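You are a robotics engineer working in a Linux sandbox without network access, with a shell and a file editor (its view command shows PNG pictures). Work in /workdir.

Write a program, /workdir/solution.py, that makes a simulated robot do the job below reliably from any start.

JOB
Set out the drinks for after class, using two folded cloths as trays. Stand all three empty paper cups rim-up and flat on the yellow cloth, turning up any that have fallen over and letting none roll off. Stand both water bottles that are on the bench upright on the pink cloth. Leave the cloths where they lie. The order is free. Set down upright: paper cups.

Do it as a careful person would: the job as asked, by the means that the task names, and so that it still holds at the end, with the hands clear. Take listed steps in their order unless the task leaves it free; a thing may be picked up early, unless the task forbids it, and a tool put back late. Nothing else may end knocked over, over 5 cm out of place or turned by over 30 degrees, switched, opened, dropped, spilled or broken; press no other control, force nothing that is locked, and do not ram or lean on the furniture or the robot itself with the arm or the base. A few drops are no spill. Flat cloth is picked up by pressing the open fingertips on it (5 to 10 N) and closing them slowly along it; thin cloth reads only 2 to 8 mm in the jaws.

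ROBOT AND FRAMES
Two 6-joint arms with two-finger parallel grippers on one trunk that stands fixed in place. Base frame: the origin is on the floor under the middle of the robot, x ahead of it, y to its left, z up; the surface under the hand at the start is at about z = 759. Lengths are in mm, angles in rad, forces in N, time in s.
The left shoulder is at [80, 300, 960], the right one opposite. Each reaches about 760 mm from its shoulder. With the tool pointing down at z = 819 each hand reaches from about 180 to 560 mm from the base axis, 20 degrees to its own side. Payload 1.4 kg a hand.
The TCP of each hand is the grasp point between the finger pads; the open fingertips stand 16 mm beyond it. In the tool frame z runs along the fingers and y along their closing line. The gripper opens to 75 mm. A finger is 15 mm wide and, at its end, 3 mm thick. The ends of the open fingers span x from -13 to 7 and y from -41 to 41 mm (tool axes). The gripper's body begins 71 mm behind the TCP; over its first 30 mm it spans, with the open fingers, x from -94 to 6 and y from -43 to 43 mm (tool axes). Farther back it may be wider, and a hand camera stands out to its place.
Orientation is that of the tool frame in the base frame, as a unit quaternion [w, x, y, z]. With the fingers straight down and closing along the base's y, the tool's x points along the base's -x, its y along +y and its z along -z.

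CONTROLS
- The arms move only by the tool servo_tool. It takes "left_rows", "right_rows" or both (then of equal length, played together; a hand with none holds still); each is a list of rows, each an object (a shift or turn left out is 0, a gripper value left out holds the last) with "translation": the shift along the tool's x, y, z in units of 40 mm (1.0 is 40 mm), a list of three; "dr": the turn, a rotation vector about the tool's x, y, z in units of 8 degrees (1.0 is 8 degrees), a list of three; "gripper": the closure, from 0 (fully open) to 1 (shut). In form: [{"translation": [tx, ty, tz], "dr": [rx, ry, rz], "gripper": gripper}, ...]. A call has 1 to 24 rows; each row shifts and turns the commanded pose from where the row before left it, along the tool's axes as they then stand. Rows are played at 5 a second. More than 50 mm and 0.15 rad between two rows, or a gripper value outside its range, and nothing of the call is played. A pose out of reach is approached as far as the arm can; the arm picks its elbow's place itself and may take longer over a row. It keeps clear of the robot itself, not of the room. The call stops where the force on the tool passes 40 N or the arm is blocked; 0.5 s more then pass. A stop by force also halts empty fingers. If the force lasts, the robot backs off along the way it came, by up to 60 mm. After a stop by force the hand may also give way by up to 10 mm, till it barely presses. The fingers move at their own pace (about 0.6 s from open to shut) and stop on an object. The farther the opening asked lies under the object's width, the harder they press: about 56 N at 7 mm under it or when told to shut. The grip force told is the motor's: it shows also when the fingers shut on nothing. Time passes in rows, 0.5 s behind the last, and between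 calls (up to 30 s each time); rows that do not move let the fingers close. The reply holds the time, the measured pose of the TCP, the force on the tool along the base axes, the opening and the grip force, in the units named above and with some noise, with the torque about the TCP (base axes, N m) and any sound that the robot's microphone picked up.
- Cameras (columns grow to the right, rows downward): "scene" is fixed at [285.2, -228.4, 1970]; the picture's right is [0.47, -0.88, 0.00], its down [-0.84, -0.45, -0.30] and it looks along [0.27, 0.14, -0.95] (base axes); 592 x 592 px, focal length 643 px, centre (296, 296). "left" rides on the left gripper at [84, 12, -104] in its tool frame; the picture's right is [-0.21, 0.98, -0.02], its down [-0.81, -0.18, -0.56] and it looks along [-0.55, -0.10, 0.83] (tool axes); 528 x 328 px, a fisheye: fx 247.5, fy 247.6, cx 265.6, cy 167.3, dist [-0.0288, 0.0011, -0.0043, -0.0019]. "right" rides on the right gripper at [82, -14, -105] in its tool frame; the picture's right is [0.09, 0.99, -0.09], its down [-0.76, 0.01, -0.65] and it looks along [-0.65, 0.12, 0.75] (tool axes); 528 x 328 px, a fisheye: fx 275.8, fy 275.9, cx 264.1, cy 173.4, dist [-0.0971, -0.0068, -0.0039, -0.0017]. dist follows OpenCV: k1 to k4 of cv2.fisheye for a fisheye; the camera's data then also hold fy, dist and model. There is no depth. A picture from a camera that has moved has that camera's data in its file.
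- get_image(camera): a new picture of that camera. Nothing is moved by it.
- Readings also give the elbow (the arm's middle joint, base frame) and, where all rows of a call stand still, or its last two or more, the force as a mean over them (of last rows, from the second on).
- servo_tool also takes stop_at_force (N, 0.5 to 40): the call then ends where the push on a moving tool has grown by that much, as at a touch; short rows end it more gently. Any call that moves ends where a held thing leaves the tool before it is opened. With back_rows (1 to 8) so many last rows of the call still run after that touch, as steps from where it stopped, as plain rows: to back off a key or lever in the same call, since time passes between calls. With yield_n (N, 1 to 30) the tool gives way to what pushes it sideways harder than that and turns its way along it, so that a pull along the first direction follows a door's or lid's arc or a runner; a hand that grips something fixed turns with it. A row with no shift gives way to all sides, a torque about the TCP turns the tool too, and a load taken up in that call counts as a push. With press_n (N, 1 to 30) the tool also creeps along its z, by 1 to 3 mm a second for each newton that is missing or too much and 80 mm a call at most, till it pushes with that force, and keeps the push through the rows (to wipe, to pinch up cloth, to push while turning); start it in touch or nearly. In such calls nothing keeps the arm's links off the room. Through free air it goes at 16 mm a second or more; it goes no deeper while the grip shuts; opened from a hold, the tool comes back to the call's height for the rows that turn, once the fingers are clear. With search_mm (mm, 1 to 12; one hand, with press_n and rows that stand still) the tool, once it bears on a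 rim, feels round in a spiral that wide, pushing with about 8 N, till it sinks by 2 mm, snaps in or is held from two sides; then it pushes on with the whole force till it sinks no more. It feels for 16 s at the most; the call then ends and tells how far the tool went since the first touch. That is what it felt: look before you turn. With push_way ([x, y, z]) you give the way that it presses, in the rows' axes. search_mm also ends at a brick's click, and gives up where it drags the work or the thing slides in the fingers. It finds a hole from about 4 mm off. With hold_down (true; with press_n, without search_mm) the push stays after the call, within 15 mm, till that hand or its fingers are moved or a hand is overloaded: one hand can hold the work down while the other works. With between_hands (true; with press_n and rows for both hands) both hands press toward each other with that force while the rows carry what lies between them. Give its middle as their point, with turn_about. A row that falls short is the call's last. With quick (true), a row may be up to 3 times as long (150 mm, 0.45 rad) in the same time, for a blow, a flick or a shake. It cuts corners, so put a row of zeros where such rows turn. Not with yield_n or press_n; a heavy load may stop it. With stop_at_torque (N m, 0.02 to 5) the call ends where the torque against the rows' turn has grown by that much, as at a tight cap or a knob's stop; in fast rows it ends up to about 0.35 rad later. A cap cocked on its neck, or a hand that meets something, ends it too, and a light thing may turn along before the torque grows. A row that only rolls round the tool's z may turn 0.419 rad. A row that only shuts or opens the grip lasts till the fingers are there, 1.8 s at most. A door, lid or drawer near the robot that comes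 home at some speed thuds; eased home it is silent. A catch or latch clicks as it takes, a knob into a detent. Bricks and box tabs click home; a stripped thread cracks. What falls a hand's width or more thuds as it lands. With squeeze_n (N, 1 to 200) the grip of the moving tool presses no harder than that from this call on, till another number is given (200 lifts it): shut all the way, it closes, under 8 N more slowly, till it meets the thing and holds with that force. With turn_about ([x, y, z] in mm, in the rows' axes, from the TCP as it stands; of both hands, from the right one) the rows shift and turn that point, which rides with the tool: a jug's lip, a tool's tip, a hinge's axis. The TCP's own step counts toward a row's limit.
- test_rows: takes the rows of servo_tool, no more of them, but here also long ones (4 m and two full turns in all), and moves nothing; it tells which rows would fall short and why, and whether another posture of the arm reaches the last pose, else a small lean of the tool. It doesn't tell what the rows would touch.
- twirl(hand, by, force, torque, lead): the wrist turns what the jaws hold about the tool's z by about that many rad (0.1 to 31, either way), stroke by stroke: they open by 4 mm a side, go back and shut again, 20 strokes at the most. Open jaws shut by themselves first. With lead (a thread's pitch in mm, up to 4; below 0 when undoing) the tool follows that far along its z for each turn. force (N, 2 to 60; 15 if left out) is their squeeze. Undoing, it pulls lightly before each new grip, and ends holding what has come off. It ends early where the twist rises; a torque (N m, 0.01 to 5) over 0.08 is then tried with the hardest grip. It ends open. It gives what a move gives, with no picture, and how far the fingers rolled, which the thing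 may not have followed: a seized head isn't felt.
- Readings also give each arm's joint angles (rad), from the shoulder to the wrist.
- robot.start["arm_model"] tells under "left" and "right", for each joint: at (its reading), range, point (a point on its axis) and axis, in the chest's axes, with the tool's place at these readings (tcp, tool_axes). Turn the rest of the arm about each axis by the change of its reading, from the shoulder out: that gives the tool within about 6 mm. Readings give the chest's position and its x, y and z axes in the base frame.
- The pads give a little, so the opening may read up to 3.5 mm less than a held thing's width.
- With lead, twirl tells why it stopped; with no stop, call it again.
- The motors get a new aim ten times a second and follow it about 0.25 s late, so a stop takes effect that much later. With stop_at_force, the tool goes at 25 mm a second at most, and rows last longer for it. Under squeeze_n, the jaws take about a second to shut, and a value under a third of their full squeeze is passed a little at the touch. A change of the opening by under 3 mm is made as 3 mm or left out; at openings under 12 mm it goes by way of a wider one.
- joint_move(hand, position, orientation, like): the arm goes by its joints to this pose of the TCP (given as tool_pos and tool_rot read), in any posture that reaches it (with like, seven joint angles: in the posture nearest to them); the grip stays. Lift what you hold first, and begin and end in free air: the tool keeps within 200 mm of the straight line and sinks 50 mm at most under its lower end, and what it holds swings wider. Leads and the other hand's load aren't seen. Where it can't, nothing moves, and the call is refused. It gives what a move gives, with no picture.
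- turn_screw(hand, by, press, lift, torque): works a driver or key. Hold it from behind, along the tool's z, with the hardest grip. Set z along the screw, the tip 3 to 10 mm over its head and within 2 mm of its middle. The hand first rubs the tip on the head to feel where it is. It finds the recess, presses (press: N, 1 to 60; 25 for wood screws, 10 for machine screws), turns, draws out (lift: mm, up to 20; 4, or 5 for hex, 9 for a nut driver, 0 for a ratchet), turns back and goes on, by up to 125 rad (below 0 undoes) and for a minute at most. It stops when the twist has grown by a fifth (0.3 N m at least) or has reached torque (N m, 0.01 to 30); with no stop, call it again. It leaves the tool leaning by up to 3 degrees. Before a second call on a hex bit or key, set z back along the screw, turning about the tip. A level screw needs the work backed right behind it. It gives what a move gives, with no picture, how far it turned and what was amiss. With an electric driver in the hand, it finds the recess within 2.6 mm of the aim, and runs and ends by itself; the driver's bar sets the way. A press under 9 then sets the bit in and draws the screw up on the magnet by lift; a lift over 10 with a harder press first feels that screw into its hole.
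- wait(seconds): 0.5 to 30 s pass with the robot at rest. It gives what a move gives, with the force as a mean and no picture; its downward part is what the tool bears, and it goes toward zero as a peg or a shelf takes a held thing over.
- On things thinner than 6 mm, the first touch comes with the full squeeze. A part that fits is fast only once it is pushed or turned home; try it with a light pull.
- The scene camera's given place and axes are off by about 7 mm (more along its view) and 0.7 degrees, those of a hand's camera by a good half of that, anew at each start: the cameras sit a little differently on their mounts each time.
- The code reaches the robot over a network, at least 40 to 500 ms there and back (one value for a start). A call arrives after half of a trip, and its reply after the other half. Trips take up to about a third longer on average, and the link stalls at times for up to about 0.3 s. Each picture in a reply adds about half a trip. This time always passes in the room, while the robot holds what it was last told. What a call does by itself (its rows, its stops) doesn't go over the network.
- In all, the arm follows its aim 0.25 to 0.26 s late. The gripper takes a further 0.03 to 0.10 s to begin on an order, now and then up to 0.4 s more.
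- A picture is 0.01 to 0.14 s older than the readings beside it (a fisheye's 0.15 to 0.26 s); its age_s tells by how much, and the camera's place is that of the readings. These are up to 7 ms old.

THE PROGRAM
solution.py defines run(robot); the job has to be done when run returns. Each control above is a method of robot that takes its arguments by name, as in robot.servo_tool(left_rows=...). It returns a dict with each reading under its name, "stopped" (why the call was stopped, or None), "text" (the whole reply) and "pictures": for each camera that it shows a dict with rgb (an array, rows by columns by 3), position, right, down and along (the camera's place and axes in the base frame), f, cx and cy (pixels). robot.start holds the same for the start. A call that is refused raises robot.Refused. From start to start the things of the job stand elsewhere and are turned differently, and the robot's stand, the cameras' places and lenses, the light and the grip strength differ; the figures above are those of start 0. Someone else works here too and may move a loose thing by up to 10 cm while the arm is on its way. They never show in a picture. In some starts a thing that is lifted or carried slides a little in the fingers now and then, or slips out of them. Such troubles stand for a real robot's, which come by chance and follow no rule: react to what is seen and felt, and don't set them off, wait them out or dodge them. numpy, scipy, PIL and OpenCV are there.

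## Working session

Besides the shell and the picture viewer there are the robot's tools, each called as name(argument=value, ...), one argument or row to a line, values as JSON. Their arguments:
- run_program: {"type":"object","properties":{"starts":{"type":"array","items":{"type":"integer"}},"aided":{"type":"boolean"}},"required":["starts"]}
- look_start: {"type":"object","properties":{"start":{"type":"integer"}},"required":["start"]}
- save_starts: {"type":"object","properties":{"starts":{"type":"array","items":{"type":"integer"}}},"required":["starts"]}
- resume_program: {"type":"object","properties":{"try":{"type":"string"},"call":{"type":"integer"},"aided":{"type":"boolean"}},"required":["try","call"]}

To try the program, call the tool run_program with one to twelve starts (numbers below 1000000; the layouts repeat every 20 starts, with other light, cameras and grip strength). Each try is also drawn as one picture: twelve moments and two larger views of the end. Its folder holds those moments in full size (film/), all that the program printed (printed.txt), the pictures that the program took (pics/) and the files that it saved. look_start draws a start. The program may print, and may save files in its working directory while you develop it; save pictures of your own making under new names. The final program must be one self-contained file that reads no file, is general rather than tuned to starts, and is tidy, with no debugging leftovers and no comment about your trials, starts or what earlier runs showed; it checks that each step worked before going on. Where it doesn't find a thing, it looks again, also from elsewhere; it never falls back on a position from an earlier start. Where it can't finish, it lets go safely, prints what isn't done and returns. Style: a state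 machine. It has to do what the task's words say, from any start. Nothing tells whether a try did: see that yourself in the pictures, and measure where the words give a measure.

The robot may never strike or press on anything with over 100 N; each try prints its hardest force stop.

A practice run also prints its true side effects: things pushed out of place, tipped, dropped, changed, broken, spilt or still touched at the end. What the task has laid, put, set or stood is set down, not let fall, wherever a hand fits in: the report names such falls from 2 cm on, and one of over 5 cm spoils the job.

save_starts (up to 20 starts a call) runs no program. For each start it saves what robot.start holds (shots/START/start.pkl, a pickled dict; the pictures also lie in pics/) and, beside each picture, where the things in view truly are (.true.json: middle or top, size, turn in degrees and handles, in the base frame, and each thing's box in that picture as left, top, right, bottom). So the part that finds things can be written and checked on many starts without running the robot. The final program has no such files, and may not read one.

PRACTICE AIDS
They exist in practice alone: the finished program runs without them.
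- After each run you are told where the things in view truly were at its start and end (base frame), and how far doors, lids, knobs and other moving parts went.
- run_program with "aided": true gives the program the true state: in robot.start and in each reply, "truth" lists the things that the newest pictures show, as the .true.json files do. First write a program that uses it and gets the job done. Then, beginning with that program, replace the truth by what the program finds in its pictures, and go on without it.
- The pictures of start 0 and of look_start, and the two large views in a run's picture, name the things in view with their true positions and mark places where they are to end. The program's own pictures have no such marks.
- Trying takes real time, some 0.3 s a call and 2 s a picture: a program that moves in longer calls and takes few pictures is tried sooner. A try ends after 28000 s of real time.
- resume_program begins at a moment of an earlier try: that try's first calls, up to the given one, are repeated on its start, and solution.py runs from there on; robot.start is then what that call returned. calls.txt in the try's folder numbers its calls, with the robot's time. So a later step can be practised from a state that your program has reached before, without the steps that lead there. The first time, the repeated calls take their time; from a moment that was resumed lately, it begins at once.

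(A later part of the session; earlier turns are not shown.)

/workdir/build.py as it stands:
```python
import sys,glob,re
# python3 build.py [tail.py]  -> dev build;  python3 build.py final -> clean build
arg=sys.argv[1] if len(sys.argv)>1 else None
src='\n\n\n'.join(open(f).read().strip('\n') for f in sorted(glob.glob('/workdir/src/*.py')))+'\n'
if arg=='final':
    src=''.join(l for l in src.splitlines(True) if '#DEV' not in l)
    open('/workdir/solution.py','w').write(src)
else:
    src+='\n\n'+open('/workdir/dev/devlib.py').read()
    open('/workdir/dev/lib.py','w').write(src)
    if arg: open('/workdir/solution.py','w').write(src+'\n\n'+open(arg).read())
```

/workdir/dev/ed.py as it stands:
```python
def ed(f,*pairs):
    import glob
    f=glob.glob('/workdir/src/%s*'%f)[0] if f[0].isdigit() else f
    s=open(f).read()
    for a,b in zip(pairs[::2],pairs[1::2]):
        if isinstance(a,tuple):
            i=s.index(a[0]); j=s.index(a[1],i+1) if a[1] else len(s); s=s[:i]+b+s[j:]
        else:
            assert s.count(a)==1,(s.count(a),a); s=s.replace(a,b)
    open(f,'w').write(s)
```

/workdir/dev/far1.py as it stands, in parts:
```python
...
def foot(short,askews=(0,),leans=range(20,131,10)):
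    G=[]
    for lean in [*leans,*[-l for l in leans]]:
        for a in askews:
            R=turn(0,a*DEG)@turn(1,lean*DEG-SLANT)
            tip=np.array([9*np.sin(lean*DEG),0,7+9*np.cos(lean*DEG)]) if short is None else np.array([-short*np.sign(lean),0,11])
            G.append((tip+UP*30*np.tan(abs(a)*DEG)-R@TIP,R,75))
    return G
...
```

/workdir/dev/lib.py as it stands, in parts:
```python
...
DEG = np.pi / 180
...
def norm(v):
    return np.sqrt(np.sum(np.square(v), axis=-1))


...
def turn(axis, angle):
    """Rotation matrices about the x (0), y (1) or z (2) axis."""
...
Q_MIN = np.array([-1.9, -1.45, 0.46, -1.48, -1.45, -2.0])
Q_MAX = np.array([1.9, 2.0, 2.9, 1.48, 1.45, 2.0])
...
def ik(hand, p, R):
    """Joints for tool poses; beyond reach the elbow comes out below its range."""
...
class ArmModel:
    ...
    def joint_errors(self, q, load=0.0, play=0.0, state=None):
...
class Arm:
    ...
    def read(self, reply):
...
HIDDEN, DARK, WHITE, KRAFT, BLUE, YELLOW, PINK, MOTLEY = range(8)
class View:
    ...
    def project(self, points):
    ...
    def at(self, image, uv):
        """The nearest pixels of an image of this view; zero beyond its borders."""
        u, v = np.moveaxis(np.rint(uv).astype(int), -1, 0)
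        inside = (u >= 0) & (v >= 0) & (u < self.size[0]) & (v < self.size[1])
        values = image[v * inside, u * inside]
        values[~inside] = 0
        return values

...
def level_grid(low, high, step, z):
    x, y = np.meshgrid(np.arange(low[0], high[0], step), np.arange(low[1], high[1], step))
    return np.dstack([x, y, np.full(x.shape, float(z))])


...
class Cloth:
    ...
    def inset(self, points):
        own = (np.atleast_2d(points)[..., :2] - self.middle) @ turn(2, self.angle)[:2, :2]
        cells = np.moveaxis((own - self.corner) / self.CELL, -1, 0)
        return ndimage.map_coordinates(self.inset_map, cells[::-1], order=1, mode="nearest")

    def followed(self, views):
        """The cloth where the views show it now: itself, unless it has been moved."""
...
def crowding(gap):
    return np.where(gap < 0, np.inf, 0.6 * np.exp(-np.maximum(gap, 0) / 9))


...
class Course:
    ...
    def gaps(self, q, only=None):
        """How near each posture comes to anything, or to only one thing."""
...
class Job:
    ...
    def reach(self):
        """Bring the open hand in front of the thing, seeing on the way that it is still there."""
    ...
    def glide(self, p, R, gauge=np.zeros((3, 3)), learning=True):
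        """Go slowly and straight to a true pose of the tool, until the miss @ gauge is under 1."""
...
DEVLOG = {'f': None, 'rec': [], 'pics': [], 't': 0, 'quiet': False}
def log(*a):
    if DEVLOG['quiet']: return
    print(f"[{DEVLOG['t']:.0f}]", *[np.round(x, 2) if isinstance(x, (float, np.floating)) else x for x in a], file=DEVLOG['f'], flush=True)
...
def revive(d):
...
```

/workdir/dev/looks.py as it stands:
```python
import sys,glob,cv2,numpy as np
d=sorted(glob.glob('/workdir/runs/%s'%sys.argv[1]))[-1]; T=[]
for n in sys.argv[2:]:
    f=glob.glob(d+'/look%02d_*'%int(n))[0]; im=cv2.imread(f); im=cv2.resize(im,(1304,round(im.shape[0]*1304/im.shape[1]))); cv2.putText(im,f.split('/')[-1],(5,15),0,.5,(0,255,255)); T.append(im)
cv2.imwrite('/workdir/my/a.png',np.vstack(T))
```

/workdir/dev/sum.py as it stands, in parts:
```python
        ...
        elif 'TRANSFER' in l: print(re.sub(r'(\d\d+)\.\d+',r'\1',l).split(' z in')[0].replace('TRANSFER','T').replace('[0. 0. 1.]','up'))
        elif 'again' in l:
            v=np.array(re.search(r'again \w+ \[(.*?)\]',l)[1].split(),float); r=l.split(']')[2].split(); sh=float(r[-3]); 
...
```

View /workdir/runs/015_start0/film.png

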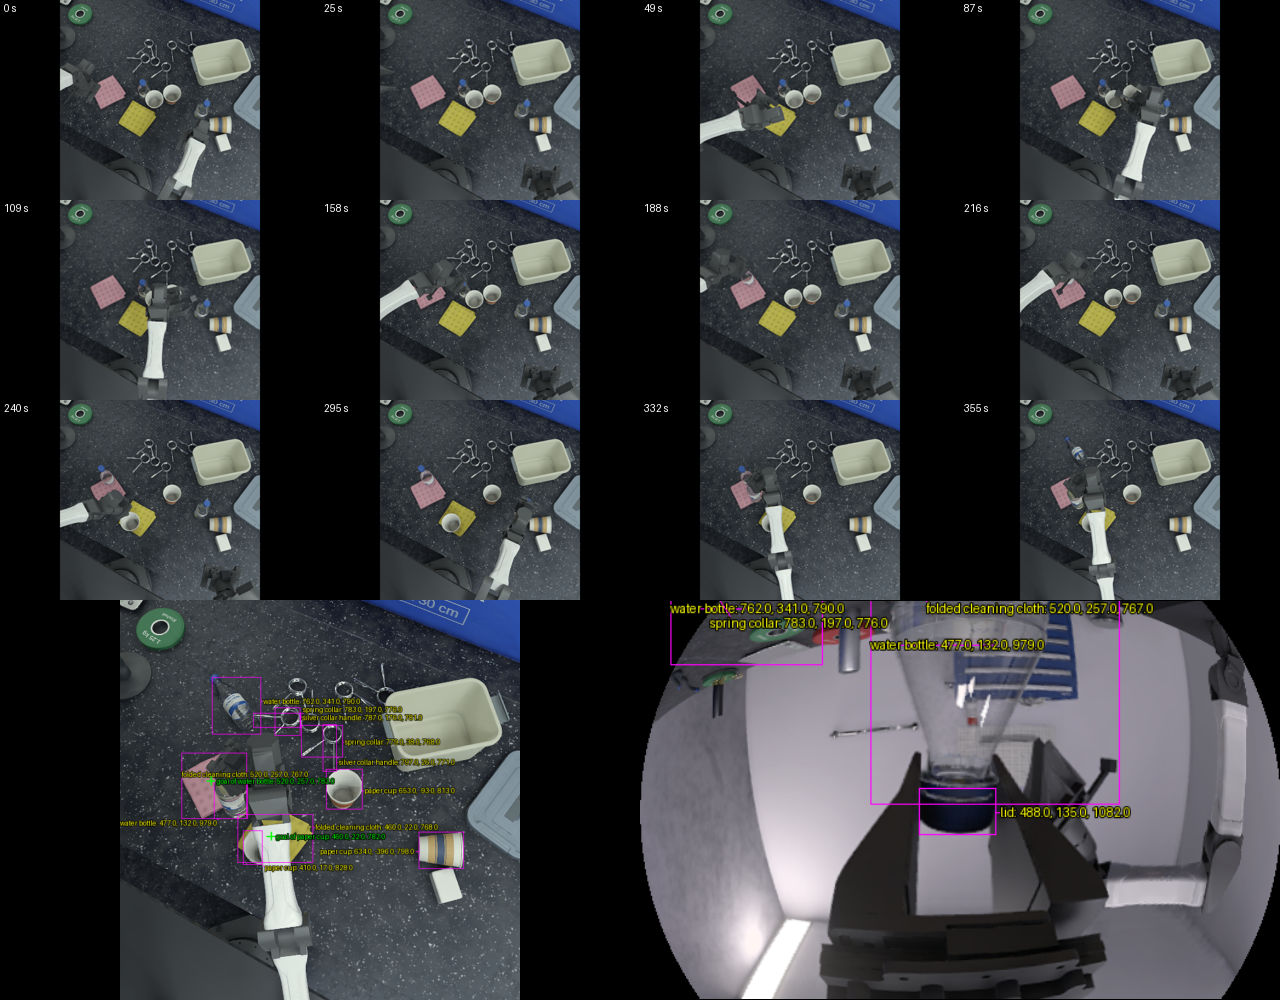

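```bash
cd /workdir && sed -i "s/elif 'again' in l:/elif '   again' in l or ' again ' in l:/" dev/sum.py; awk -F'[][]' '$2>=258' runs/015_start0/log.txt | grep -v -e locate -e 'again cup' | cut -c1-260 | head -70
```

```text
[258]    again bottle [-0.75 -0.06  0.39] 0.09 tilt 0.28 low 0.04 share 0.9 0.9 like 0.96
[258]       vs truth [-1.94 -1.36  1.63] tilt 0 [758.0, 971.0] [650.0, -276.0, 865.0]
[258]       look 12
[258]       vs truth [-0.67 -0.67  0.71] tilt 82 [724.0, 872.0] [634.0, -396.0, 798.0]
[258]       vs truth [-0.35 -0.94  0.42] tilt 0 [759.0, 867.0] [653.0, -93.0, 813.0]
[258]    again bottle [-0.08 -0.67 -0.24] 0.18 tilt 0.95 low 10.74 share 0.92 0.92 like 0.99
[258]       vs truth [ 0.35 -1.21  0.84] tilt 1 [770.0, 984.0] [569.0, 267.0, 877.0]
[258]       vs truth [ 0.59 -0.34  0.61] tilt 1 [773.0, 884.0] [410.0, 17.0, 828.0]
[258] == plan
[258] TRANSFER bottle right cap [ 648.81 -277.3   866.24] [-0. -0.  1.] -> [518.29 198.36 878.25] [0. 0. 1.] z in thing [ 0.95  0.   -0.31] 0.56
[258] == reach
[258]    way 1 1 873.92 [147.52  15.83] 11.1
[272]    again bottle [-1.08  0.11  1.3 ] 0.09 tilt 0.27 low 0.95 share 0.87 0.87 like 0.96
[272]       vs truth [-2.27 -1.19  2.53] tilt 0 [758.0, 971.0] [650.0, -276.0, 865.0]
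[272]       look 13
[272]       vs truth [-0.27 -1.07 -0.45] tilt 82 [724.0, 872.0] [634.0, -396.0, 798.0]
[272]       vs truth [-0.42 -0.95  0.23] tilt 0 [759.0, 867.0] [653.0, -93.0, 813.0]
[272]    again bottle [-0.16 -0.68 -0.09] 0.13 tilt 0.95 low 10.88 share 0.9 0.9 like 0.99
[272]       vs truth [ 0.27 -1.22  0.99] tilt 1 [770.0, 984.0] [569.0, 267.0, 877.0]
[272]       vs truth [ 0.92 -0.64  0.36] tilt 1 [773.0, 884.0] [410.0, 17.0, 828.0]
[278]    again bottle [-1.81  1.34 -0.89] 0.89 tilt 0.7 low -1.48 share 0.77 0.77 like 0.93
[278]       vs truth [-3.01  0.04  0.35] tilt 0 [758.0, 971.0] [650.0, -276.0, 865.0]
[278]       look 14
[278]       vs truth [-0.75 -0.99 -0.37] tilt 82 [724.0, 872.0] [634.0, -396.0, 798.0]
[278]       vs truth [-0.65 -0.69  0.64] tilt 0 [759.0, 867.0] [653.0, -93.0, 813.0]
[278]    again bottle [ 0.15 -0.81  0.2 ] 0.22 tilt 1.17 low 11.06 share 0.9 0.9 like 0.99
[278]       vs truth [ 0.58 -1.35  1.28] tilt 1 [770.0, 984.0] [569.0, 267.0, 877.0]
[278]       vs truth [ 0.76 -0.57  0.37] tilt 1 [773.0, 884.0] [410.0, 17.0, 828.0]
[278]    again bottle [-1.81  1.34 -0.89] 0.89 tilt 0.7 low -1.48 share 0.77 0.77 like 0.93
[278]       vs truth [-3.01  0.04  0.35] tilt 0 [758.0, 971.0] [650.0, -276.0, 865.0]
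[278] == grasp
[282]    glide [ 0.5 -0.1  1. ] rot [-0.1 -0.6  0.1] q [ 0.04  0.38  1.88 -0.42 -0.01  0.02]
[284]    glide [ 1.1 -0.1  1.6] rot [ 0.  -0.4  0.1] q [ 0.04  0.48  1.81 -0.45 -0.01  0.02]
[286] closed 30.4 [1.53 0.17 0.19]
[286] == lift
[288]    glide [ -1.6   0.  -14.5] rot [-0.3  2.   0.1] q [ 0.04  0.47  1.78 -0.37 -0.02  0.02]
[288]    load 1.34
[290]    glide [ -4.8  -0.6 -20.6] rot [-0.4  3.6  0. ] q [ 0.04  0.47  1.76 -0.33 -0.02  0.02]
[290]    load 3.57
[292]    glide [ 1.3  0.2 -2.2] rot [-0.1  0.4  0.1] q [ 0.04  0.45  1.74 -0.34 -0.02  0.02]
[292]    load 4.0
[293]    glide [-1.6 -0.2 -6.4] rot [-0.1  1.3 -0. ] q [ 0.04  0.44  1.74 -0.31 -0.02  0.02]
[293]    again bottle [2.31 1.23 0.16] 0.73 tilt 2.07 low 22.77 share 0.64 0.64 like 0
[293]       vs truth [-3.52 -0.04  0.3 ] tilt 1 [782.0, 997.0] [649.0, -275.0, 890.0]
[293]       look 15
[293]       vs truth [-0.61 -0.97 -0.18] tilt 82 [724.0, 872.0] [634.0, -396.0, 798.0]
[293]       vs truth [-0.63 -0.63  0.35] tilt 0 [759.0, 867.0] [653.0, -93.0, 813.0]
[293]    again bottle [ 0.19 -0.81  0.1 ] 0.23 tilt 1.18 low 10.96 share 0.9 0.9 like 0.99
[293]       vs truth [ 0.62 -1.35  1.18] tilt 1 [770.0, 984.0] [569.0, 267.0, 877.0]
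[293]       vs truth [ 0.84 -0.58  0.38] tilt 1 [773.0, 884.0] [410.0, 17.0, 828.0]
[293] == carry
[293]    way 59 2 1369.87 [29.07 13.6 ] 13.6
[303]    again bottle [-1.07  2.85  0.4 ] 1.09 tilt 1.31 low 46.86 share 0.75 0.75 like 0
[303]       vs truth [ 0.39 -1.2   0.02] tilt 2 [806.0, 1022.0] [514.0, 193.0, 914.0]
[303]       look 16
[303]       vs truth [-0.58 -1.3  -0.11] tilt 82 [724.0, 872.0] [634.0, -396.0, 798.0]
[303]       vs truth [-0.41 -0.9   0.22] tilt 0 [759.0, 867.0] [653.0, -93.0, 813.0]
[303]    again bottle [-0.54 -0.17  0.01] 0.3 tilt 1.07 low 10.92 share 0.92 0.92 like 0.81
[303]       vs truth [-0.11 -0.71  1.09] tilt 1 [770.0, 984.0] [569.0, 267.0, 877.0]
[303]       vs truth [ 1.04 -0.57  0.27] tilt 1 [773.0, 884.0] [410.0, 17.0, 828.0]
[303] == set_down
[314]    glide [ -2.8   1.1 -22.4] [ -5.1   0.9 -23.9] [ -6.4  -0.9 -26.3] [ -6.1  -1.7 -26.2] [ -6.7  -1.4 -26. ] rot [-1.9  2.6  1.4] q [ 0.66  1.29  0.25  0.54  0.9  -0.4 ]
[323]   reply: stopped in row 2 (right hand): the arm was blocked; the commanded pose is now the measured one ['stopped in row 2 (right hand): the arm was blocked; the commanded pose is now the measured one']
[323] == recover
[323]    again bottle [ 5.39 -2.43 -1.07] 3.48 tilt 3.51 low 3.99 share 0.76 0.76 like 0
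[323]       vs truth [-1.    1.03 -0.8 ] tilt 2 [765.0, 981.0] [515.0, 182.0, 873.0]
[323]       look 17
[323]       vs truth [-0.66 -1.24  0.18] tilt 82 [724.0, 872.0] [634.0, -396.0, 798.0]
[323]       vs truth [-0.41 -0.73  0.06] tilt 0 [759.0, 867.0] [653.0, -93.0, 813.0]
[323]    again bottle [ 0.73 -3.95 -0.59] 1.67 tilt 2.61 low 9.55 share 0.69 0.69 like 0.82
```

```bash
cd /workdir && python3 dev/sum.py 015_start11
```

```text
## 015_start11
[8] == survey
[122] T bottle left cap [669 133 858] [-0. -0. 1.] -> [408 117 870] up
[193] T cup left rim [619 285 790] [-0.28 0.95 0.14] -> [479 472 817] up
[250] T bottle right cap [526 -69 858] [-0. -0. 1.] -> [383 37 870] up
[282] lift cup [-16.95 -0.91 -0.43] 0.83 tilt 82.58 low -1.19 share 0.58 0.73 like 0.88 lift ERR [0. 1. 1.] tilt 83 [282] NOTE shifted cup [438.24 -80.2 789.42] [-16.95 -0.91 -0.43]
[305] let_go bottle [-2.85 0.05 6.55] 5.84 tilt 5.83 low 13.58 share 0.29 0.29 like 0  look 17
[305] == retire
[313] == survey
[427] survey bottle [-3.35 2.6 -5.3 ] 3.93 tilt 3.95 low 2.5 share 0.16 0.16 like 0 
[551] T cup left rim [626 36 806] [-0. -0. 1.] -> [525 380 817] up
[619] T cup right rim [421 -81 789] [-0.98 -0.14 0.13] -> [605. 15. 806] up
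[678] T cup left rim [604 14 806] [-0. -0. 1.] -> [422 383 817] up
[730] == survey
```

```bash
cd /workdir && awk -F'[][]' '$2>=270 && $2<=310' runs/015_start11/log.txt | grep -v -e locate  | cut -c1-200 | grep -A1 -e bottle -e glide -e '==' -e down -e load | grep -v '^--' | head -70; python3 dev/looks.py 015_start11 15 16 17
```

```text
[270]    glide [ 1.7 -1.6  3. ] [-0.6  0.3 -2.8] rot [0.1 0.4 0.1] q [ 0.46  0.32  1.62  0.36  0.05 -0.01]
[272]    glide [ 0.4 -1.3  0.2] rot [-0.   0.1 -0.3] q [ 0.46  0.38  1.62  0.29  0.05 -0.01]
[275] closed 30.0 [ 0.65 -0.96 -1.46]
[275] == lift
[276]    glide [ -7.   -2.5 -14.5] rot [-0.9  2.1  0. ] q [ 0.45  0.38  1.59  0.36  0.05 -0.01]
[276]    load 1.56
[278]    glide [ -8.6  -4.1 -15.4] rot [-1.3  2.8 -0.1] q [ 0.46  0.38  1.57  0.4   0.04 -0.01]
[278]    load 4.01
[280]    glide [ 0.6  0.8 -3.9] rot [-0.1  0.2 -0.1] q [ 0.45  0.38  1.53  0.39  0.04 -0.01]
[280]    load 4.15
[282]    glide [-1.   0.3 -7.7] rot [-0.3  0.7 -0.1] q [ 0.45  0.38  1.52  0.41  0.04 -0.01]
[282]    again bottle [ 1.13 -1.37  0.12] 1.63 tilt 1.61 low 24.6 share 0.72 0.72 like 0.04
[282]       vs truth [-1.16  1.22  2.32] tilt 1 [775.0, 989.0] [528.0, -72.0, 882.0]
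[282]    again bottle [-0.64 -0.17  0.37] 0.68 tilt 1.69 low 11.02 share 0.9 0.9 like 0.84
[282]       vs truth [-0.11  1.17  2.04] tilt 1 [762.0, 976.0] [410.0, 118.0, 869.0]
[282] == carry
[282]    way 57 2 952.66 [18.87 21.09] 14.62
[290]    again bottle [ 1.78  1.75 -0.39] 0.99 tilt 1.32 low 41.88 share 0.72 0.72 like 0.04
[290]       vs truth [-0.15  0.74  1.45] tilt 1 [792.0, 1007.0] [389.0, 41.0, 900.0]
[290]    again bottle [-0.38 -0.91  0.58] 0.16 tilt 0.99 low 11.59 share 0.83 0.83 like 0.1
[290]       vs truth [0.15 0.43 2.25] tilt 1 [762.0, 976.0] [410.0, 118.0, 869.0]
[290] == set_down
[297]    glide [0.2 1.5 3.8] [-0.5 -0.1 -0.2] rot [-0.   0.1  0. ] q [ 0.65  0.4   1.44  0.77  0.65 -0.78]
[298]    glide [0.9 0.3 2.8] rot [ 0.3 -0.3  0.1] q [ 0.66  0.4   1.48  0.73  0.65 -0.78]
[298] down [2.1  1.2  2.81]
[300] unloaded [-0.1  -0.3  -1.84]
[300] == let_go
[305]    glide [-1.6  1.4 -7. ] rot [-0.4  0.7  0.4] q [ 0.61  0.39  1.38  0.9   0.67 -0.84]
[305]    again bottle [-2.85  0.05  6.55] 5.84 tilt 5.83 low 13.58 share 0.29 0.29 like 0
[305]       look 17
[305] == retire
[305]    way 1 1 1038.8 [  7.79 148.87] 7.79
```

View /workdir/my/a.png

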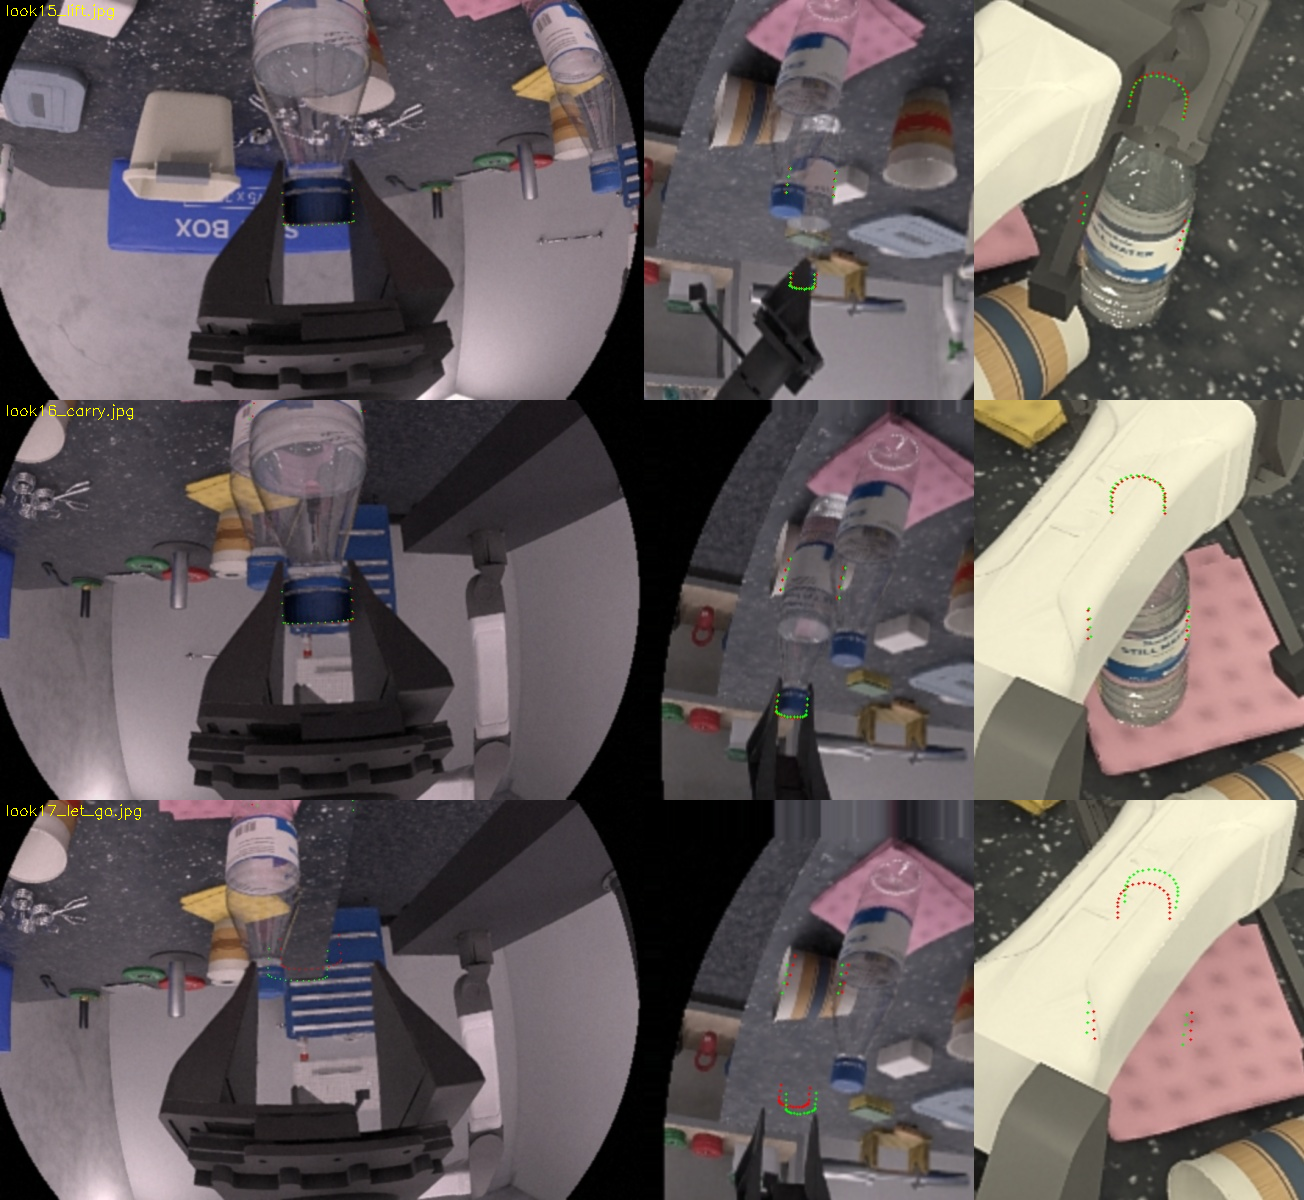

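```bash
cd /workdir && python3 build.py && cat > dev/lean1.py <<'E'
import sys,glob,re; sys.path.insert(0,'/workdir/dev')
from cal1 import *
DEVLOG['quiet']=True
rows=[]
for d in sorted(sum([glob.glob('/workdir/runs/'+a) for a in sys.argv[1:]],[])):
    try: J=revive(d)
    except Exception as e: continue
    room=J['room']; c=room.cloths[PINK]
    if not hasattr(c,'angle'): continue
    pts=level_grid(c.middle-150,c.middle+150,1.5,0); ins=pts[c.inset(pts)>0][:,:2].astype(np.float32)
    (cx,cy),(w,h),a=cv2.minAreaRect(ins); a*=DEG
    if w<h: w,h,a=h,w,a+np.pi/2
    R=turn(2,a)[:2,:2]
    loads=[float(x) for x in re.findall(r'load ([\d.]+)\n[^\n]*glide[^\n]*\n[^\n]*(?:locate|again)',open(d+'/log.txt').read())]
    k=0
    for n,state,thing,seen,things,views,truth,tool in J['pics']:
        if state=='let_go' and thing.NAME=='bottle':
            k+=1
            if c.inset(thing.foot)[0]>0:
                print(d[-11:],'size %.0f %.0f'%(w,h),'load',loads[k-1] if k<=len(loads) else '?','at',((thing.foot[:2]-[cx,cy])@R).round(),'inset %.0f'%c.inset(thing.foot)[0],'rel',(thing.axis[:2]@R/DEG).round(1),'lean',(seen.axis[:2]@R/DEG).round(1),'footz %.1f'%(seen.foot[2]-room.z),'shift',((seen.foot-thing.foot)[:2]@R).round(1))
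E
python3 dev/lean1.py '014*' '015*'
```

```text
014_start10 size 169 164 load 1.2 at [44. 28.] inset 40 rel [-1.4  0.2] lean [-3.9  1.7] footz 11.4 shift [-1.2 -1.4]
014_start10 size 169 164 load 0.1 at [36. 31.] inset 47 rel [ 0.1 -0.1] lean [-0.4  0.8] footz 11.2 shift [-1.  -0.2]
014_start10 size 169 164 load ? at [-29. -32.] inset 48 rel [ 0.1 -0.1] lean [-2.4 -0.6] footz 8.1 shift [-0.8 -0.9]
014_start11 size 171 163 load 3.86 at [-32.  29.] inset 51 rel [-0.4  0.1] lean [4.  5.7] footz 14.0 shift [-10.7  -2.2]
014_start12 size 169 161 load 3.67 at [32. 31.] inset 44 rel [-0.9  0.1] lean [-1.1  1.7] footz 8.8 shift [-3.9  0.6]
014_start12 size 169 161 load 1.53 at [-33. -35.] inset 43 rel [-0.3  0.6] lean [-3.1  0.4] footz 6.6 shift [0.2 0.1]
014_start14 size 169 162 load ? at [28. 34.] inset 46 rel [ 0.1 -0.3] lean [1.  3.1] footz 7.9 shift [-2.7 -5. ]
014_start14 size 169 162 load ? at [-35. -32.] inset 45 rel [-0.4  0.1] lean [-0.8  0.1] footz 6.9 shift [-0.9 -0.7]
014_start15 size 168 167 load 5.28 at [28. 33.] inset 47 rel [ 0.1 -0.1] lean [-0.   1.2] footz 8.7 shift [-1.4  1.2]
014_start15 size 168 167 load 0.43 at [-34. -31.] inset 47 rel [-0.3  0. ] lean [-2. -1.] footz 13.1 shift [2.1 2.1]
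/014_start2 size 171 165 load 1.0 at [31. 30.] inset 46 rel [-0.6  0.2] lean [0.2 1.3] footz 12.4 shift [-2.   0.4]
/014_start2 size 171 165 load 3.62 at [-35. -31.] inset 49 rel [-0.2  0. ] lean [-1.8 -1. ] footz 8.4 shift [ 1.  -1.9]
/014_start3 size 168 164 load 1.02 at [41. 32.] inset 43 rel [-0.1  0.6] lean [0.  2.1] footz 12.3 shift [-1.2 -0.6]
/014_start3 size 168 164 load 4.77 at [-24. -34.] inset 47 rel [-0.2  0.7] lean [ 2.4 -2.9] footz 10.1 shift [-3.5  4.7]
/014_start4 size 171 165 load 4.24 at [-39. -30.] inset 46 rel [ 0.3 -0.2] lean [ 1.2 -0.4] footz 9.6 shift [-0.6 -4.4]
/014_start4 size 171 165 load 0.83 at [24. 30.] inset 51 rel [0.2 0.2] lean [0.7 1.4] footz 12.9 shift [-1.5 -2.6]
/014_start5 size 169 163 load ? at [ 35. -30.] inset 47 rel [-0.1 -0. ] lean [ 2.3 -2.6] footz 9.0 shift [-4.2  0.8]
/014_start5 size 169 163 load ? at [-33.  29.] inset 50 rel [-0.4  0.4] lean [-1.7  0.6] footz 12.2 shift [1.3 1.5]
/014_start6 size 170 164 load 4.69 at [-33. -30.] inset 48 rel [-0.3 -0.1] lean [-2.6 -1.5] footz 8.5 shift [3.1 2.4]
/014_start6 size 170 164 load 0.58 at [33. 31.] inset 44 rel [-0.2  0.5] lean [-0.8  1.4] footz 12.8 shift [-0.4 -1.4]
/014_start7 size 171 162 load 1.02 at [42. 35.] inset 42 rel [-0.5 -0.1] lean [-0.3  0. ] footz 13.1 shift [-1.1 -1. ]
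/014_start7 size 171 162 load 5.57 at [-41.  38.] inset 42 rel [ 0.  -0.2] lean [ 2.1 -0.8] footz 8.6 shift [ 2.7 -0. ]
/014_start8 size 168 164 load 0.95 at [-29. -34.] inset 47 rel [0.2 0.3] lean [-0.4  0.7] footz 12.0 shift [ 0.4 -2.5]
/014_start8 size 168 164 load 4.72 at [34. 30.] inset 49 rel [ 0.1 -0.1] lean [2.1 1.5] footz 7.4 shift [-0.8 -0.2]
/015_start0 size 171 164 load 0.44 at [-36. -36.] inset 41 rel [ 0.7 -0. ] lean [0.8 0.5] footz 11.5 shift [-1.1  0. ]
015_start11 size 171 164 load 1.87 at [31. 33.] inset 45 rel [0.1 0.4] lean [-1.1  0.3] footz 11.6 shift [3.9 1.9]
015_start11 size 171 164 load 4.15 at [-52.  47.] inset 33 rel [-0. -0.] lean [ 2.9 -5.1] footz 16.9 shift [-5.9 12.3]
015_start13 size 168 163 load 0.69 at [-41. -37.] inset 42 rel [0.2 0.2] lean [1.1 1.1] footz 12.9 shift [-3.4 -0.7]
015_start16 size 170 164 load 0.1 at [ 38. -37.] inset 44 rel [0.1 0.3] lean [0.1 0.9] footz 12.7 shift [1.6 2. ]
015_start17 size 170 168 load 0.5 at [42. 32.] inset 42 rel [-0.8  0.1] lean [-0.9  1. ] footz 13.3 shift [-2.  -2.3]
015_start17 size 170 168 load 3.22 at [-33. -38.] inset 45 rel [-0.2  0.2] lean [-1.  -0.9] footz 9.7 shift [-1.9  1.7]
015_start18 size 171 164 load 4.06 at [-40. -36.] inset 43 rel [-0.2  0.3] lean [-0.5 -1.5] footz 8.9 shift [-0.6  2.7]
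015_start18 size 171 164 load 0.85 at [31. 35.] inset 45 rel [-0.1  0.3] lean [-0.9  1.1] footz 12.8 shift [ 2.9 -0. ]
015_start19 size 171 162 load 0.77 at [ 38. -37.] inset 43 rel [-0.3  0.4] lean [-0.1  1.9] footz 10.1 shift [ 3.4 -1.5]
015_start19 size 171 162 load 3.71 at [-34.  32.] inset 47 rel [-0.  -0.3] lean [0.1 1.9] footz 8.0 shift [-0.  -2.6]
/015_start2 size 171 165 load 4.36 at [ 37. -33.] inset 47 rel [-0.2 -0.2] lean [0.8 0.1] footz 9.0 shift [-1.3 -2.1]
/015_start2 size 171 165 load 0.69 at [-38.  31.] inset 48 rel [-0.2  0.6] lean [1.9 2.9] footz 11.8 shift [-2.6 -3.3]
/015_start8 size 168 164 load 1.01 at [-39.  35.] inset 43 rel [0.4 0.1] lean [0.9 0.8] footz 11.9 shift [-0.1 -1.2]
/015_start8 size 168 164 load 5.25 at [ 36. -35.] inset 45 rel [ 0. -0.] lean [-0.8 -1.7] footz 8.3 shift [1.  0.5]
```

```bash
cd /workdir && cat > dev/gl1.py <<'E'
import sys,glob,re,numpy as np
np.set_printoptions(suppress=True,linewidth=200,precision=2)
R=[]
for d in sorted(sum([glob.glob('/workdir/runs/'+a) for a in sys.argv[1:]],[])):
    k=0
    for l in open(d+'/log.txt'):
        if '== ' in l: st=l.split('== ')[1].strip(); k=0
        if 'TRANSFER' in l: what=l.split()[4]
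        if ' glide ' in l:
            v=[np.array(x.split(),float) for x in re.findall(r'\[([^\]]*)\]',l)]
            t,errs,rot,q=v[0],v[1:-2],v[-2],v[-1]; k+=1
            if st in('grasp','set_down'): R.append((d.split('/')[-1],t[0],st,k,what,len(errs),np.linalg.norm(errs[0]),np.linalg.norm(errs[-1]),q,errs[-1]))
for lo,hi in((0,.46),(.46,.55),(.55,.65),(.65,.8),(.8,1),(1,1.4),(1.4,3)):
    S=[r for r in R if lo<=r[8][2]<hi]
    if S: print(lo,hi,len(S),'first',np.percentile([r[6] for r in S],[50,90,100]),'last',np.percentile([r[7] for r in S],[50,90,100]),'n',np.mean([r[5] for r in S]).round(1))
for r in R:
    if r[7]>5 or r[8][2]<.55: print(*r[:6],round(r[6]),r[9],r[8])
E
python3 dev/gl1.py '014*' '015*'
```

```text
0 0.46 2 first [17.9  21.66 22.6 ] last [22.95 26.1  26.89] n 5.0
0.46 0.55 1 first [2.35 2.35 2.35] last [2.35 2.35 2.35] n 1.0
0.55 0.65 3 first [2.13 3.43 3.75] last [1.77 2.06 2.13] n 1.3
0.65 0.8 14 first [2.71 3.6  5.59] last [1.56 2.92 3.29] n 1.4
0.8 1 67 first [ 2.65  5.23 10.4 ] last [1.93 3.12 4.66] n 1.5
1 1.4 161 first [2.33 4.04 6.07] last [1.79 2.95 3.95] n 1.3
1.4 3 274 first [ 2.56  5.01 61.29] last [ 1.87  3.14 27.17] n 1.5
014_start10 146.0 grasp 2 cap 1 2 [-1.7 -1.6  0.3] [-0.31  1.1   0.49  0.55  0.29 -0.1 ]
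014_start10 186.0 set_down 1 cap 5 7 [ 4.8 -0.8  4.1] [-0.1  -0.14  2.14  0.24  0.05  0.03]
014_start5 442.0 set_down 1 foot 5 61 [12.7 -3.9 23.7] [-0.49  0.68  2.58 -1.39 -0.22  0.25]
015_start0 314.0 set_down 1 cap 5 23 [ -6.7  -1.4 -26. ] [ 0.66  1.29  0.25  0.54  0.9  -0.4 ]
015_start18 534.0 grasp 2 foot 5 13 [ -8.3  -4.9 -16.4] [-0.31  1.59  0.25  0.17  0.09 -0.89]
```

```bash
cd /workdir && python3 dev/sum.py 015_start{2,18,8,19,17} | cut -c1-330
```

```text
## 015_start2
[9] == survey
[127] T cup left rim [602 -3.73 813] [-0. -0. 1.] -> [440 477 825] up
[212] T bottle right cap [504 -174 863] [-0. -0.01 1. ] -> [490 -17 874] up
[284] T bottle left cap [562 225 863] [-0. -0. 1.] -> [396 24. 874] up
[352] T cup left foot [675 182 793] [0.61 -0.79 0.12] -> [470. 210. 794] [0.5 0.86 0.11]
[410] let_go cup [6.21 -3.85 -3.46] 3.46 tilt 83.04 low -1.04 share 0.86 0.86 like 0.93 let_go ERR [0. 2. 1.] tilt 83  look 23
[418] T cup left rim [477 207 793] [0.54 0.83 0.12] -> [503 395 825] up
[459] CLOTH MOVED 5 [-18. -21.] -81.0
[459] NOTE other place [455. 180. 813.57] [0. 0. 1.]
[486] == survey
[608] T cup left rim [456 179 813] [-0. -0. 1.] -> [503 395 825] up
[666] T cup right foot [614 -276 793] [0.73 -0.67 0.13] -> [620. -15. 794] [0. 0.99 0.11]
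[679] CLOTH MOVED 5 [-30. 3.] -60.0
[679] == retire
[685] == survey
[803] T cup right foot [614 -276 793] [0.73 -0.67 0.13] -> [620. -15. 794] [0. 0.99 0.11]
[871] T cup left rim [623 -13 793] [0.02 0.99 0.13] -> [399 380 824] up
[880] CLOTH MOVED 5 [-18. -27.] -45.0
[880] == retire
[888] == survey
[1006] T cup left rim [623 -13 793] [0.02 0.99 0.13] -> [399 380 824] up
[1064] CLOTH MOVED 5 [-24. -3.] -63.0
[1064] == survey
## 015_start8
[8] == survey
[124] T cup left rim [625 140 795] [-0.81 0.57 0.12] -> [440 12 829] up
[208] T bottle left cap [726 114 866 ] [-0. -0. 1.] -> [533. 292 878] up
[274] T bottle right cap [729 -227 866] [-0. -0. 1.] -> [545. 75. 866] up
carry ERR [0. 5. 3.] tilt 83 carry ERR [0. 5. 4.] tilt 83 [344] T bottle left cap [548 73 867 ] [0. 0.01 1. ] -> [519 392 878] up
[412] T cup right rim [742 -28 818] [-0.01 -0. 1. ] -> [369. -64 829] up
[472] T cup right foot [776 -113 795] [0.58 0.81 0.11] -> [575. -75. 795] [0. 0.99 0.11]
carry ERR [5. 3. 1.] tilt 85  look 35
[526] let_go cup [-6.07 -3.23 -3.22] 2.33 tilt 83.45 low -0.45 share 0.82 0.82 like 0.71 let_go ERR [1. 3. 1.] tilt 83  look 36
[534] T cup left rim [569 -76 795] [-0.05 0.99 0.11] -> [341 33 829] up
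[577] carry cup [-2.21 -7.81 -0.18] 6.05 tilt 6.16 low 41.04 share 0.67 0.67 like 0.76 carry ERR [2. 2. 1.] tilt 7  look 41
[603] == survey
## 015_start17
[8] == survey
[120] T cup left rim [658 21 814] [-0.01 0. 1. ] -> [322 17 825] up
[190] T cup left rim [547 -72 798] [0.02 0.99 0.14] -> [398 91 825] up
[250] T cup left rim [544 396 798] [-0.96 0.22 0.14] -> [430 -11 825] up
[306] T bottle left cap [628 336 865] [0. -0. 1.] -> [348 464 876] up
reach ERR [ 1. -1.  6.] tilt 0 reach ERR [ 1. -1.  6.] tilt 0 [361] T bottle right cap [518 -167 865] up -> [545. -60. 865] up
[414] T bottle left cap [544 -59 865] [-0. -0. 1.] -> [314. 370 876] up
[471] == survey
## 015_start18
[8] == survey
[119] T bottle right cap [551 -257 869] [-0. -0. 1.] -> [392 -90 881] up
[198] T cup right rim [611 -187 822] [-0.01 0. 1. ] -> [545. 30. 822] up
[258] T cup left rim [546 29 823 ] [-0.01 -0. 1. ] -> [605 246 834] up
[316] T cup right foot [451 -370 800] [-0.71 -0.7 0.12] -> [500. -165. 801] [0. 0.99 0.11]
[381] T cup left rim [495 -166 800 ] [-0. 0.99 0.12] -> [503 270 833] up
lift ERR [-1. -3.  4.] tilt 83 carry ERR [-1. -4.  3.] tilt 83 [440] T bottle left cap [729 50 869 ] [-0. -0. 1.] -> [355 3.49 881] up
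[500] T cup left foot [816 89 801] [0.91 0.39 0.11] -> [560. -0. 801] [0.5 -0.86 0.11]
[545] lift cup [-6.02 8.46 -9.19] 1.16 tilt 83.41 low 24.8 share 0.66 0.66 like 0.29 lift ERR [-1.  1.  0.] tilt 80  look 39
[553] carry cup [8.63 10.18 -0.75] 2.48 tilt 84.78 low 4.13 share 0.7 0.7 like 0.51 carry ERR [ 1. -1.  1.] tilt 84  look 40
[574] T cup right rim [561 5.5 801] [0.46 -0.88 0.12] -> [528. 169 833] up
[635] == survey
## 015_start19
[9] == survey
[128] T bottle left cap [753 157 875] [-0. -0. 1.] -> [588 334 887] up
[207] T bottle right cap [717 -281. 875] [-0. -0. 1.] -> [485. 75. 875] up
[240] lift cup [-12.16 -2.12 -1.09] 2.59 tilt 82.25 low -1.46 share 0.78 0.78 like 0.93 
[240] NOTE shifted cup [624.06 -310.18 807.43] [-12.16 -2.12 -1.09]
[272] T bottle left cap [482 76 876] [-0.01 0.03 1. ] -> [493 360 887] up
[306] lift bottle [0.65 -1.28 7.41] 1.97 tilt 2.34 low 36.0 share 0.76 0.76 like 0.01  look 15
[333] T cup left rim [676 80 807] [-0.94 -0.32 0.14] -> [377 -4.38 834] up
[395] T cup right rim [701 -40 823] [-0.01 -0.01 1. ] -> [463 -72 834] up
[432] CLOTH MOVED 6 [9. -21.] 3.0
[455] == survey
[578] T cup right rim [611 -312 806] [-0.84 -0.53 0.14] -> [364 -110 834] up
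[645] == survey
```

```bash
cd /workdir && python3 - <<'E'
import sys; sys.path.insert(0,'dev')
from ed import ed
ed('10','''def joint_room(q):''','''def bent_enough(q, least):
    """The posture with its elbow bent this much at least; that only shortens its reach."""
    return q + np.maximum(least - q[..., 2:3], 0) * [0, -0.49, 1, -0.51, 0, 0]


def joint_room(q):''',
'''        """What the joints read when they truly stand like this."""
        q = np.array(true, float)
        for _ in range(rounds):
            q = true - self.joint_errors(q, load, play)
''','''        """What the joints read when they truly stand like this, short of full stretch."""
        q = bent_enough(true, 0.43)
        for _ in range(rounds):
            q = bent_enough(true - self.joint_errors(q, load, play), 0.43)
''')
ed('20','''        aims = np.clip(aims, Q_MIN - [0, 0, 0.1, 0.045, 0.05, 0.05], Q_MAX + 0.045)
''','''        aims = np.clip(bent_enough(aims, 0.39), Q_MIN - [0, 0, 0.1, 0.045, 0.05, 0.05], Q_MAX + 0.045)
''')
ed('50','''        return [np.array(column) for column in zip(*edges)]
''','''        nothing = [(0, *np.zeros((3, 3)), 0)]
        return [np.array(column) for column in zip(*(edges or nothing))]
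''',
'''    NAME, CLOTH, COUNT, APART, HEAVY, KEY = "cup", YELLOW, 3, 8.0, False, 0.5
''','''    NAME, CLOTH, COUNT, HEAVY, KEY = "cup", YELLOW, 3, False, 0.5
    FROM_EDGE, APART = (-6.5, 0.0), (2.0, 8.0)       # on the cloth: at least, and better
''',
'''    NAME, CLOTH, COUNT, APART, HEAVY, KEY = "bottle", PINK, 2, 22.0, True, 0.96
''','''    NAME, CLOTH, COUNT, HEAVY, KEY = "bottle", PINK, 2, True, 0.96
    FROM_EDGE, APART = (12.0, 20.0), (10.0, 17.0)    # near the soft edge, a bottle topples
''')
ed('70','''        return np.logaddexp(0, np.r_[-edges / 5, (model.APART - gaps) / 5])
''','''        return np.logaddexp(0, np.r_[model.FROM_EDGE[1] - edges, model.APART[1] - gaps] / 5)
''',
'''        if edges.min() > -0.22 * foot and gaps.min() > model.APART / 2 - 2:
''','''        if edges.min() > model.FROM_EDGE[0] and gaps.min() > model.APART[0]:
''',
'''[thing.foot[:2] for thing in fixed]''','''[thing.middle[:2] for thing in fixed]''',
'''                         + crowding(10 * own.min((1, 2)))
                         + 0.3 * np.clip(1.0 - read[:, 0, 2], 0, 1) + 0.03 * norm(read[:, 0, 4:]))
''','''                         + crowding(10 * own.min((1, 2))) + 0.03 * norm(read[:, 0, 4:])
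                         + np.interp(read[:, 0, 2], [0.46, 0.65, 0.85, 1.1], [3, 0.9, 0.15, 0]))
''')
ed('75','''        q = ik(self.hand, p + aside * far, R)
''','''        q = bent_enough(ik(self.hand, p + aside * far, R), 0.8)
''')
E
python3 build.py; cat > dev/cloth1.py <<'E'
import sys,glob; sys.path.insert(0,'/workdir/dev')
from cal1 import *
DEVLOG['quiet']=True; T=[]
for d in sorted(sum([glob.glob('/workdir/runs/'+a) for a in sys.argv[1:]],[])):
    J=revive(d); room=J['room']
    for n,state,thing,seen,things,views,truth,tool in J['pics']:
        for c in room.cloths.values():
            f=c.followed(views)
            if f is not c:
                print(d[-8:],n,state,c.colour,f.middle-c.middle,(f.angle-c.angle)/DEG)
                pts=level_grid(c.middle-160,c.middle+160,1.5,c.z); edge=np.abs(c.inset(pts))<2
                row=[]
                for v in views[:3]:
                    uv=v.project(pts); im=v.at(v.rgb,uv)[...,::-1].copy(); im[edge]=255
                    pal=np.array([[0,0,0],[70,70,70],[255,255,255],[40,120,200],[255,0,0],[0,255,255],[200,150,255],[0,200,0]],np.uint8)
                    row+=[im,pal[v.at(v.colours,uv)]]
                T.append(cv2.resize(np.hstack(row),(1284,214)))
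cv2.imwrite('/workdir/my/a.png',np.vstack(T[:5]))
E
python3 dev/cloth1.py 015_start19 015_start2
```

```text
_start19 28 carry 6 [  9. -21.] 3.0
_start19 29 let_go 6 [  9. -18.] 3.0
5_start2 28 carry 5 [-18. -21.] -81.0
5_start2 37 reach 5 [-30.   3.] -59.99999999999999
5_start2 38 reach 5 [-33.   0.] -59.99999999999999
5_start2 39 lift 5 [-33.   0.] -59.99999999999999
5_start2 40 carry 5 [-33.  -3.] -59.99999999999999
5_start2 43 reach 5 [-18. -27.] -45.0
5_start2 48 withdraw 5 [-24.  -3.] -63.0
```

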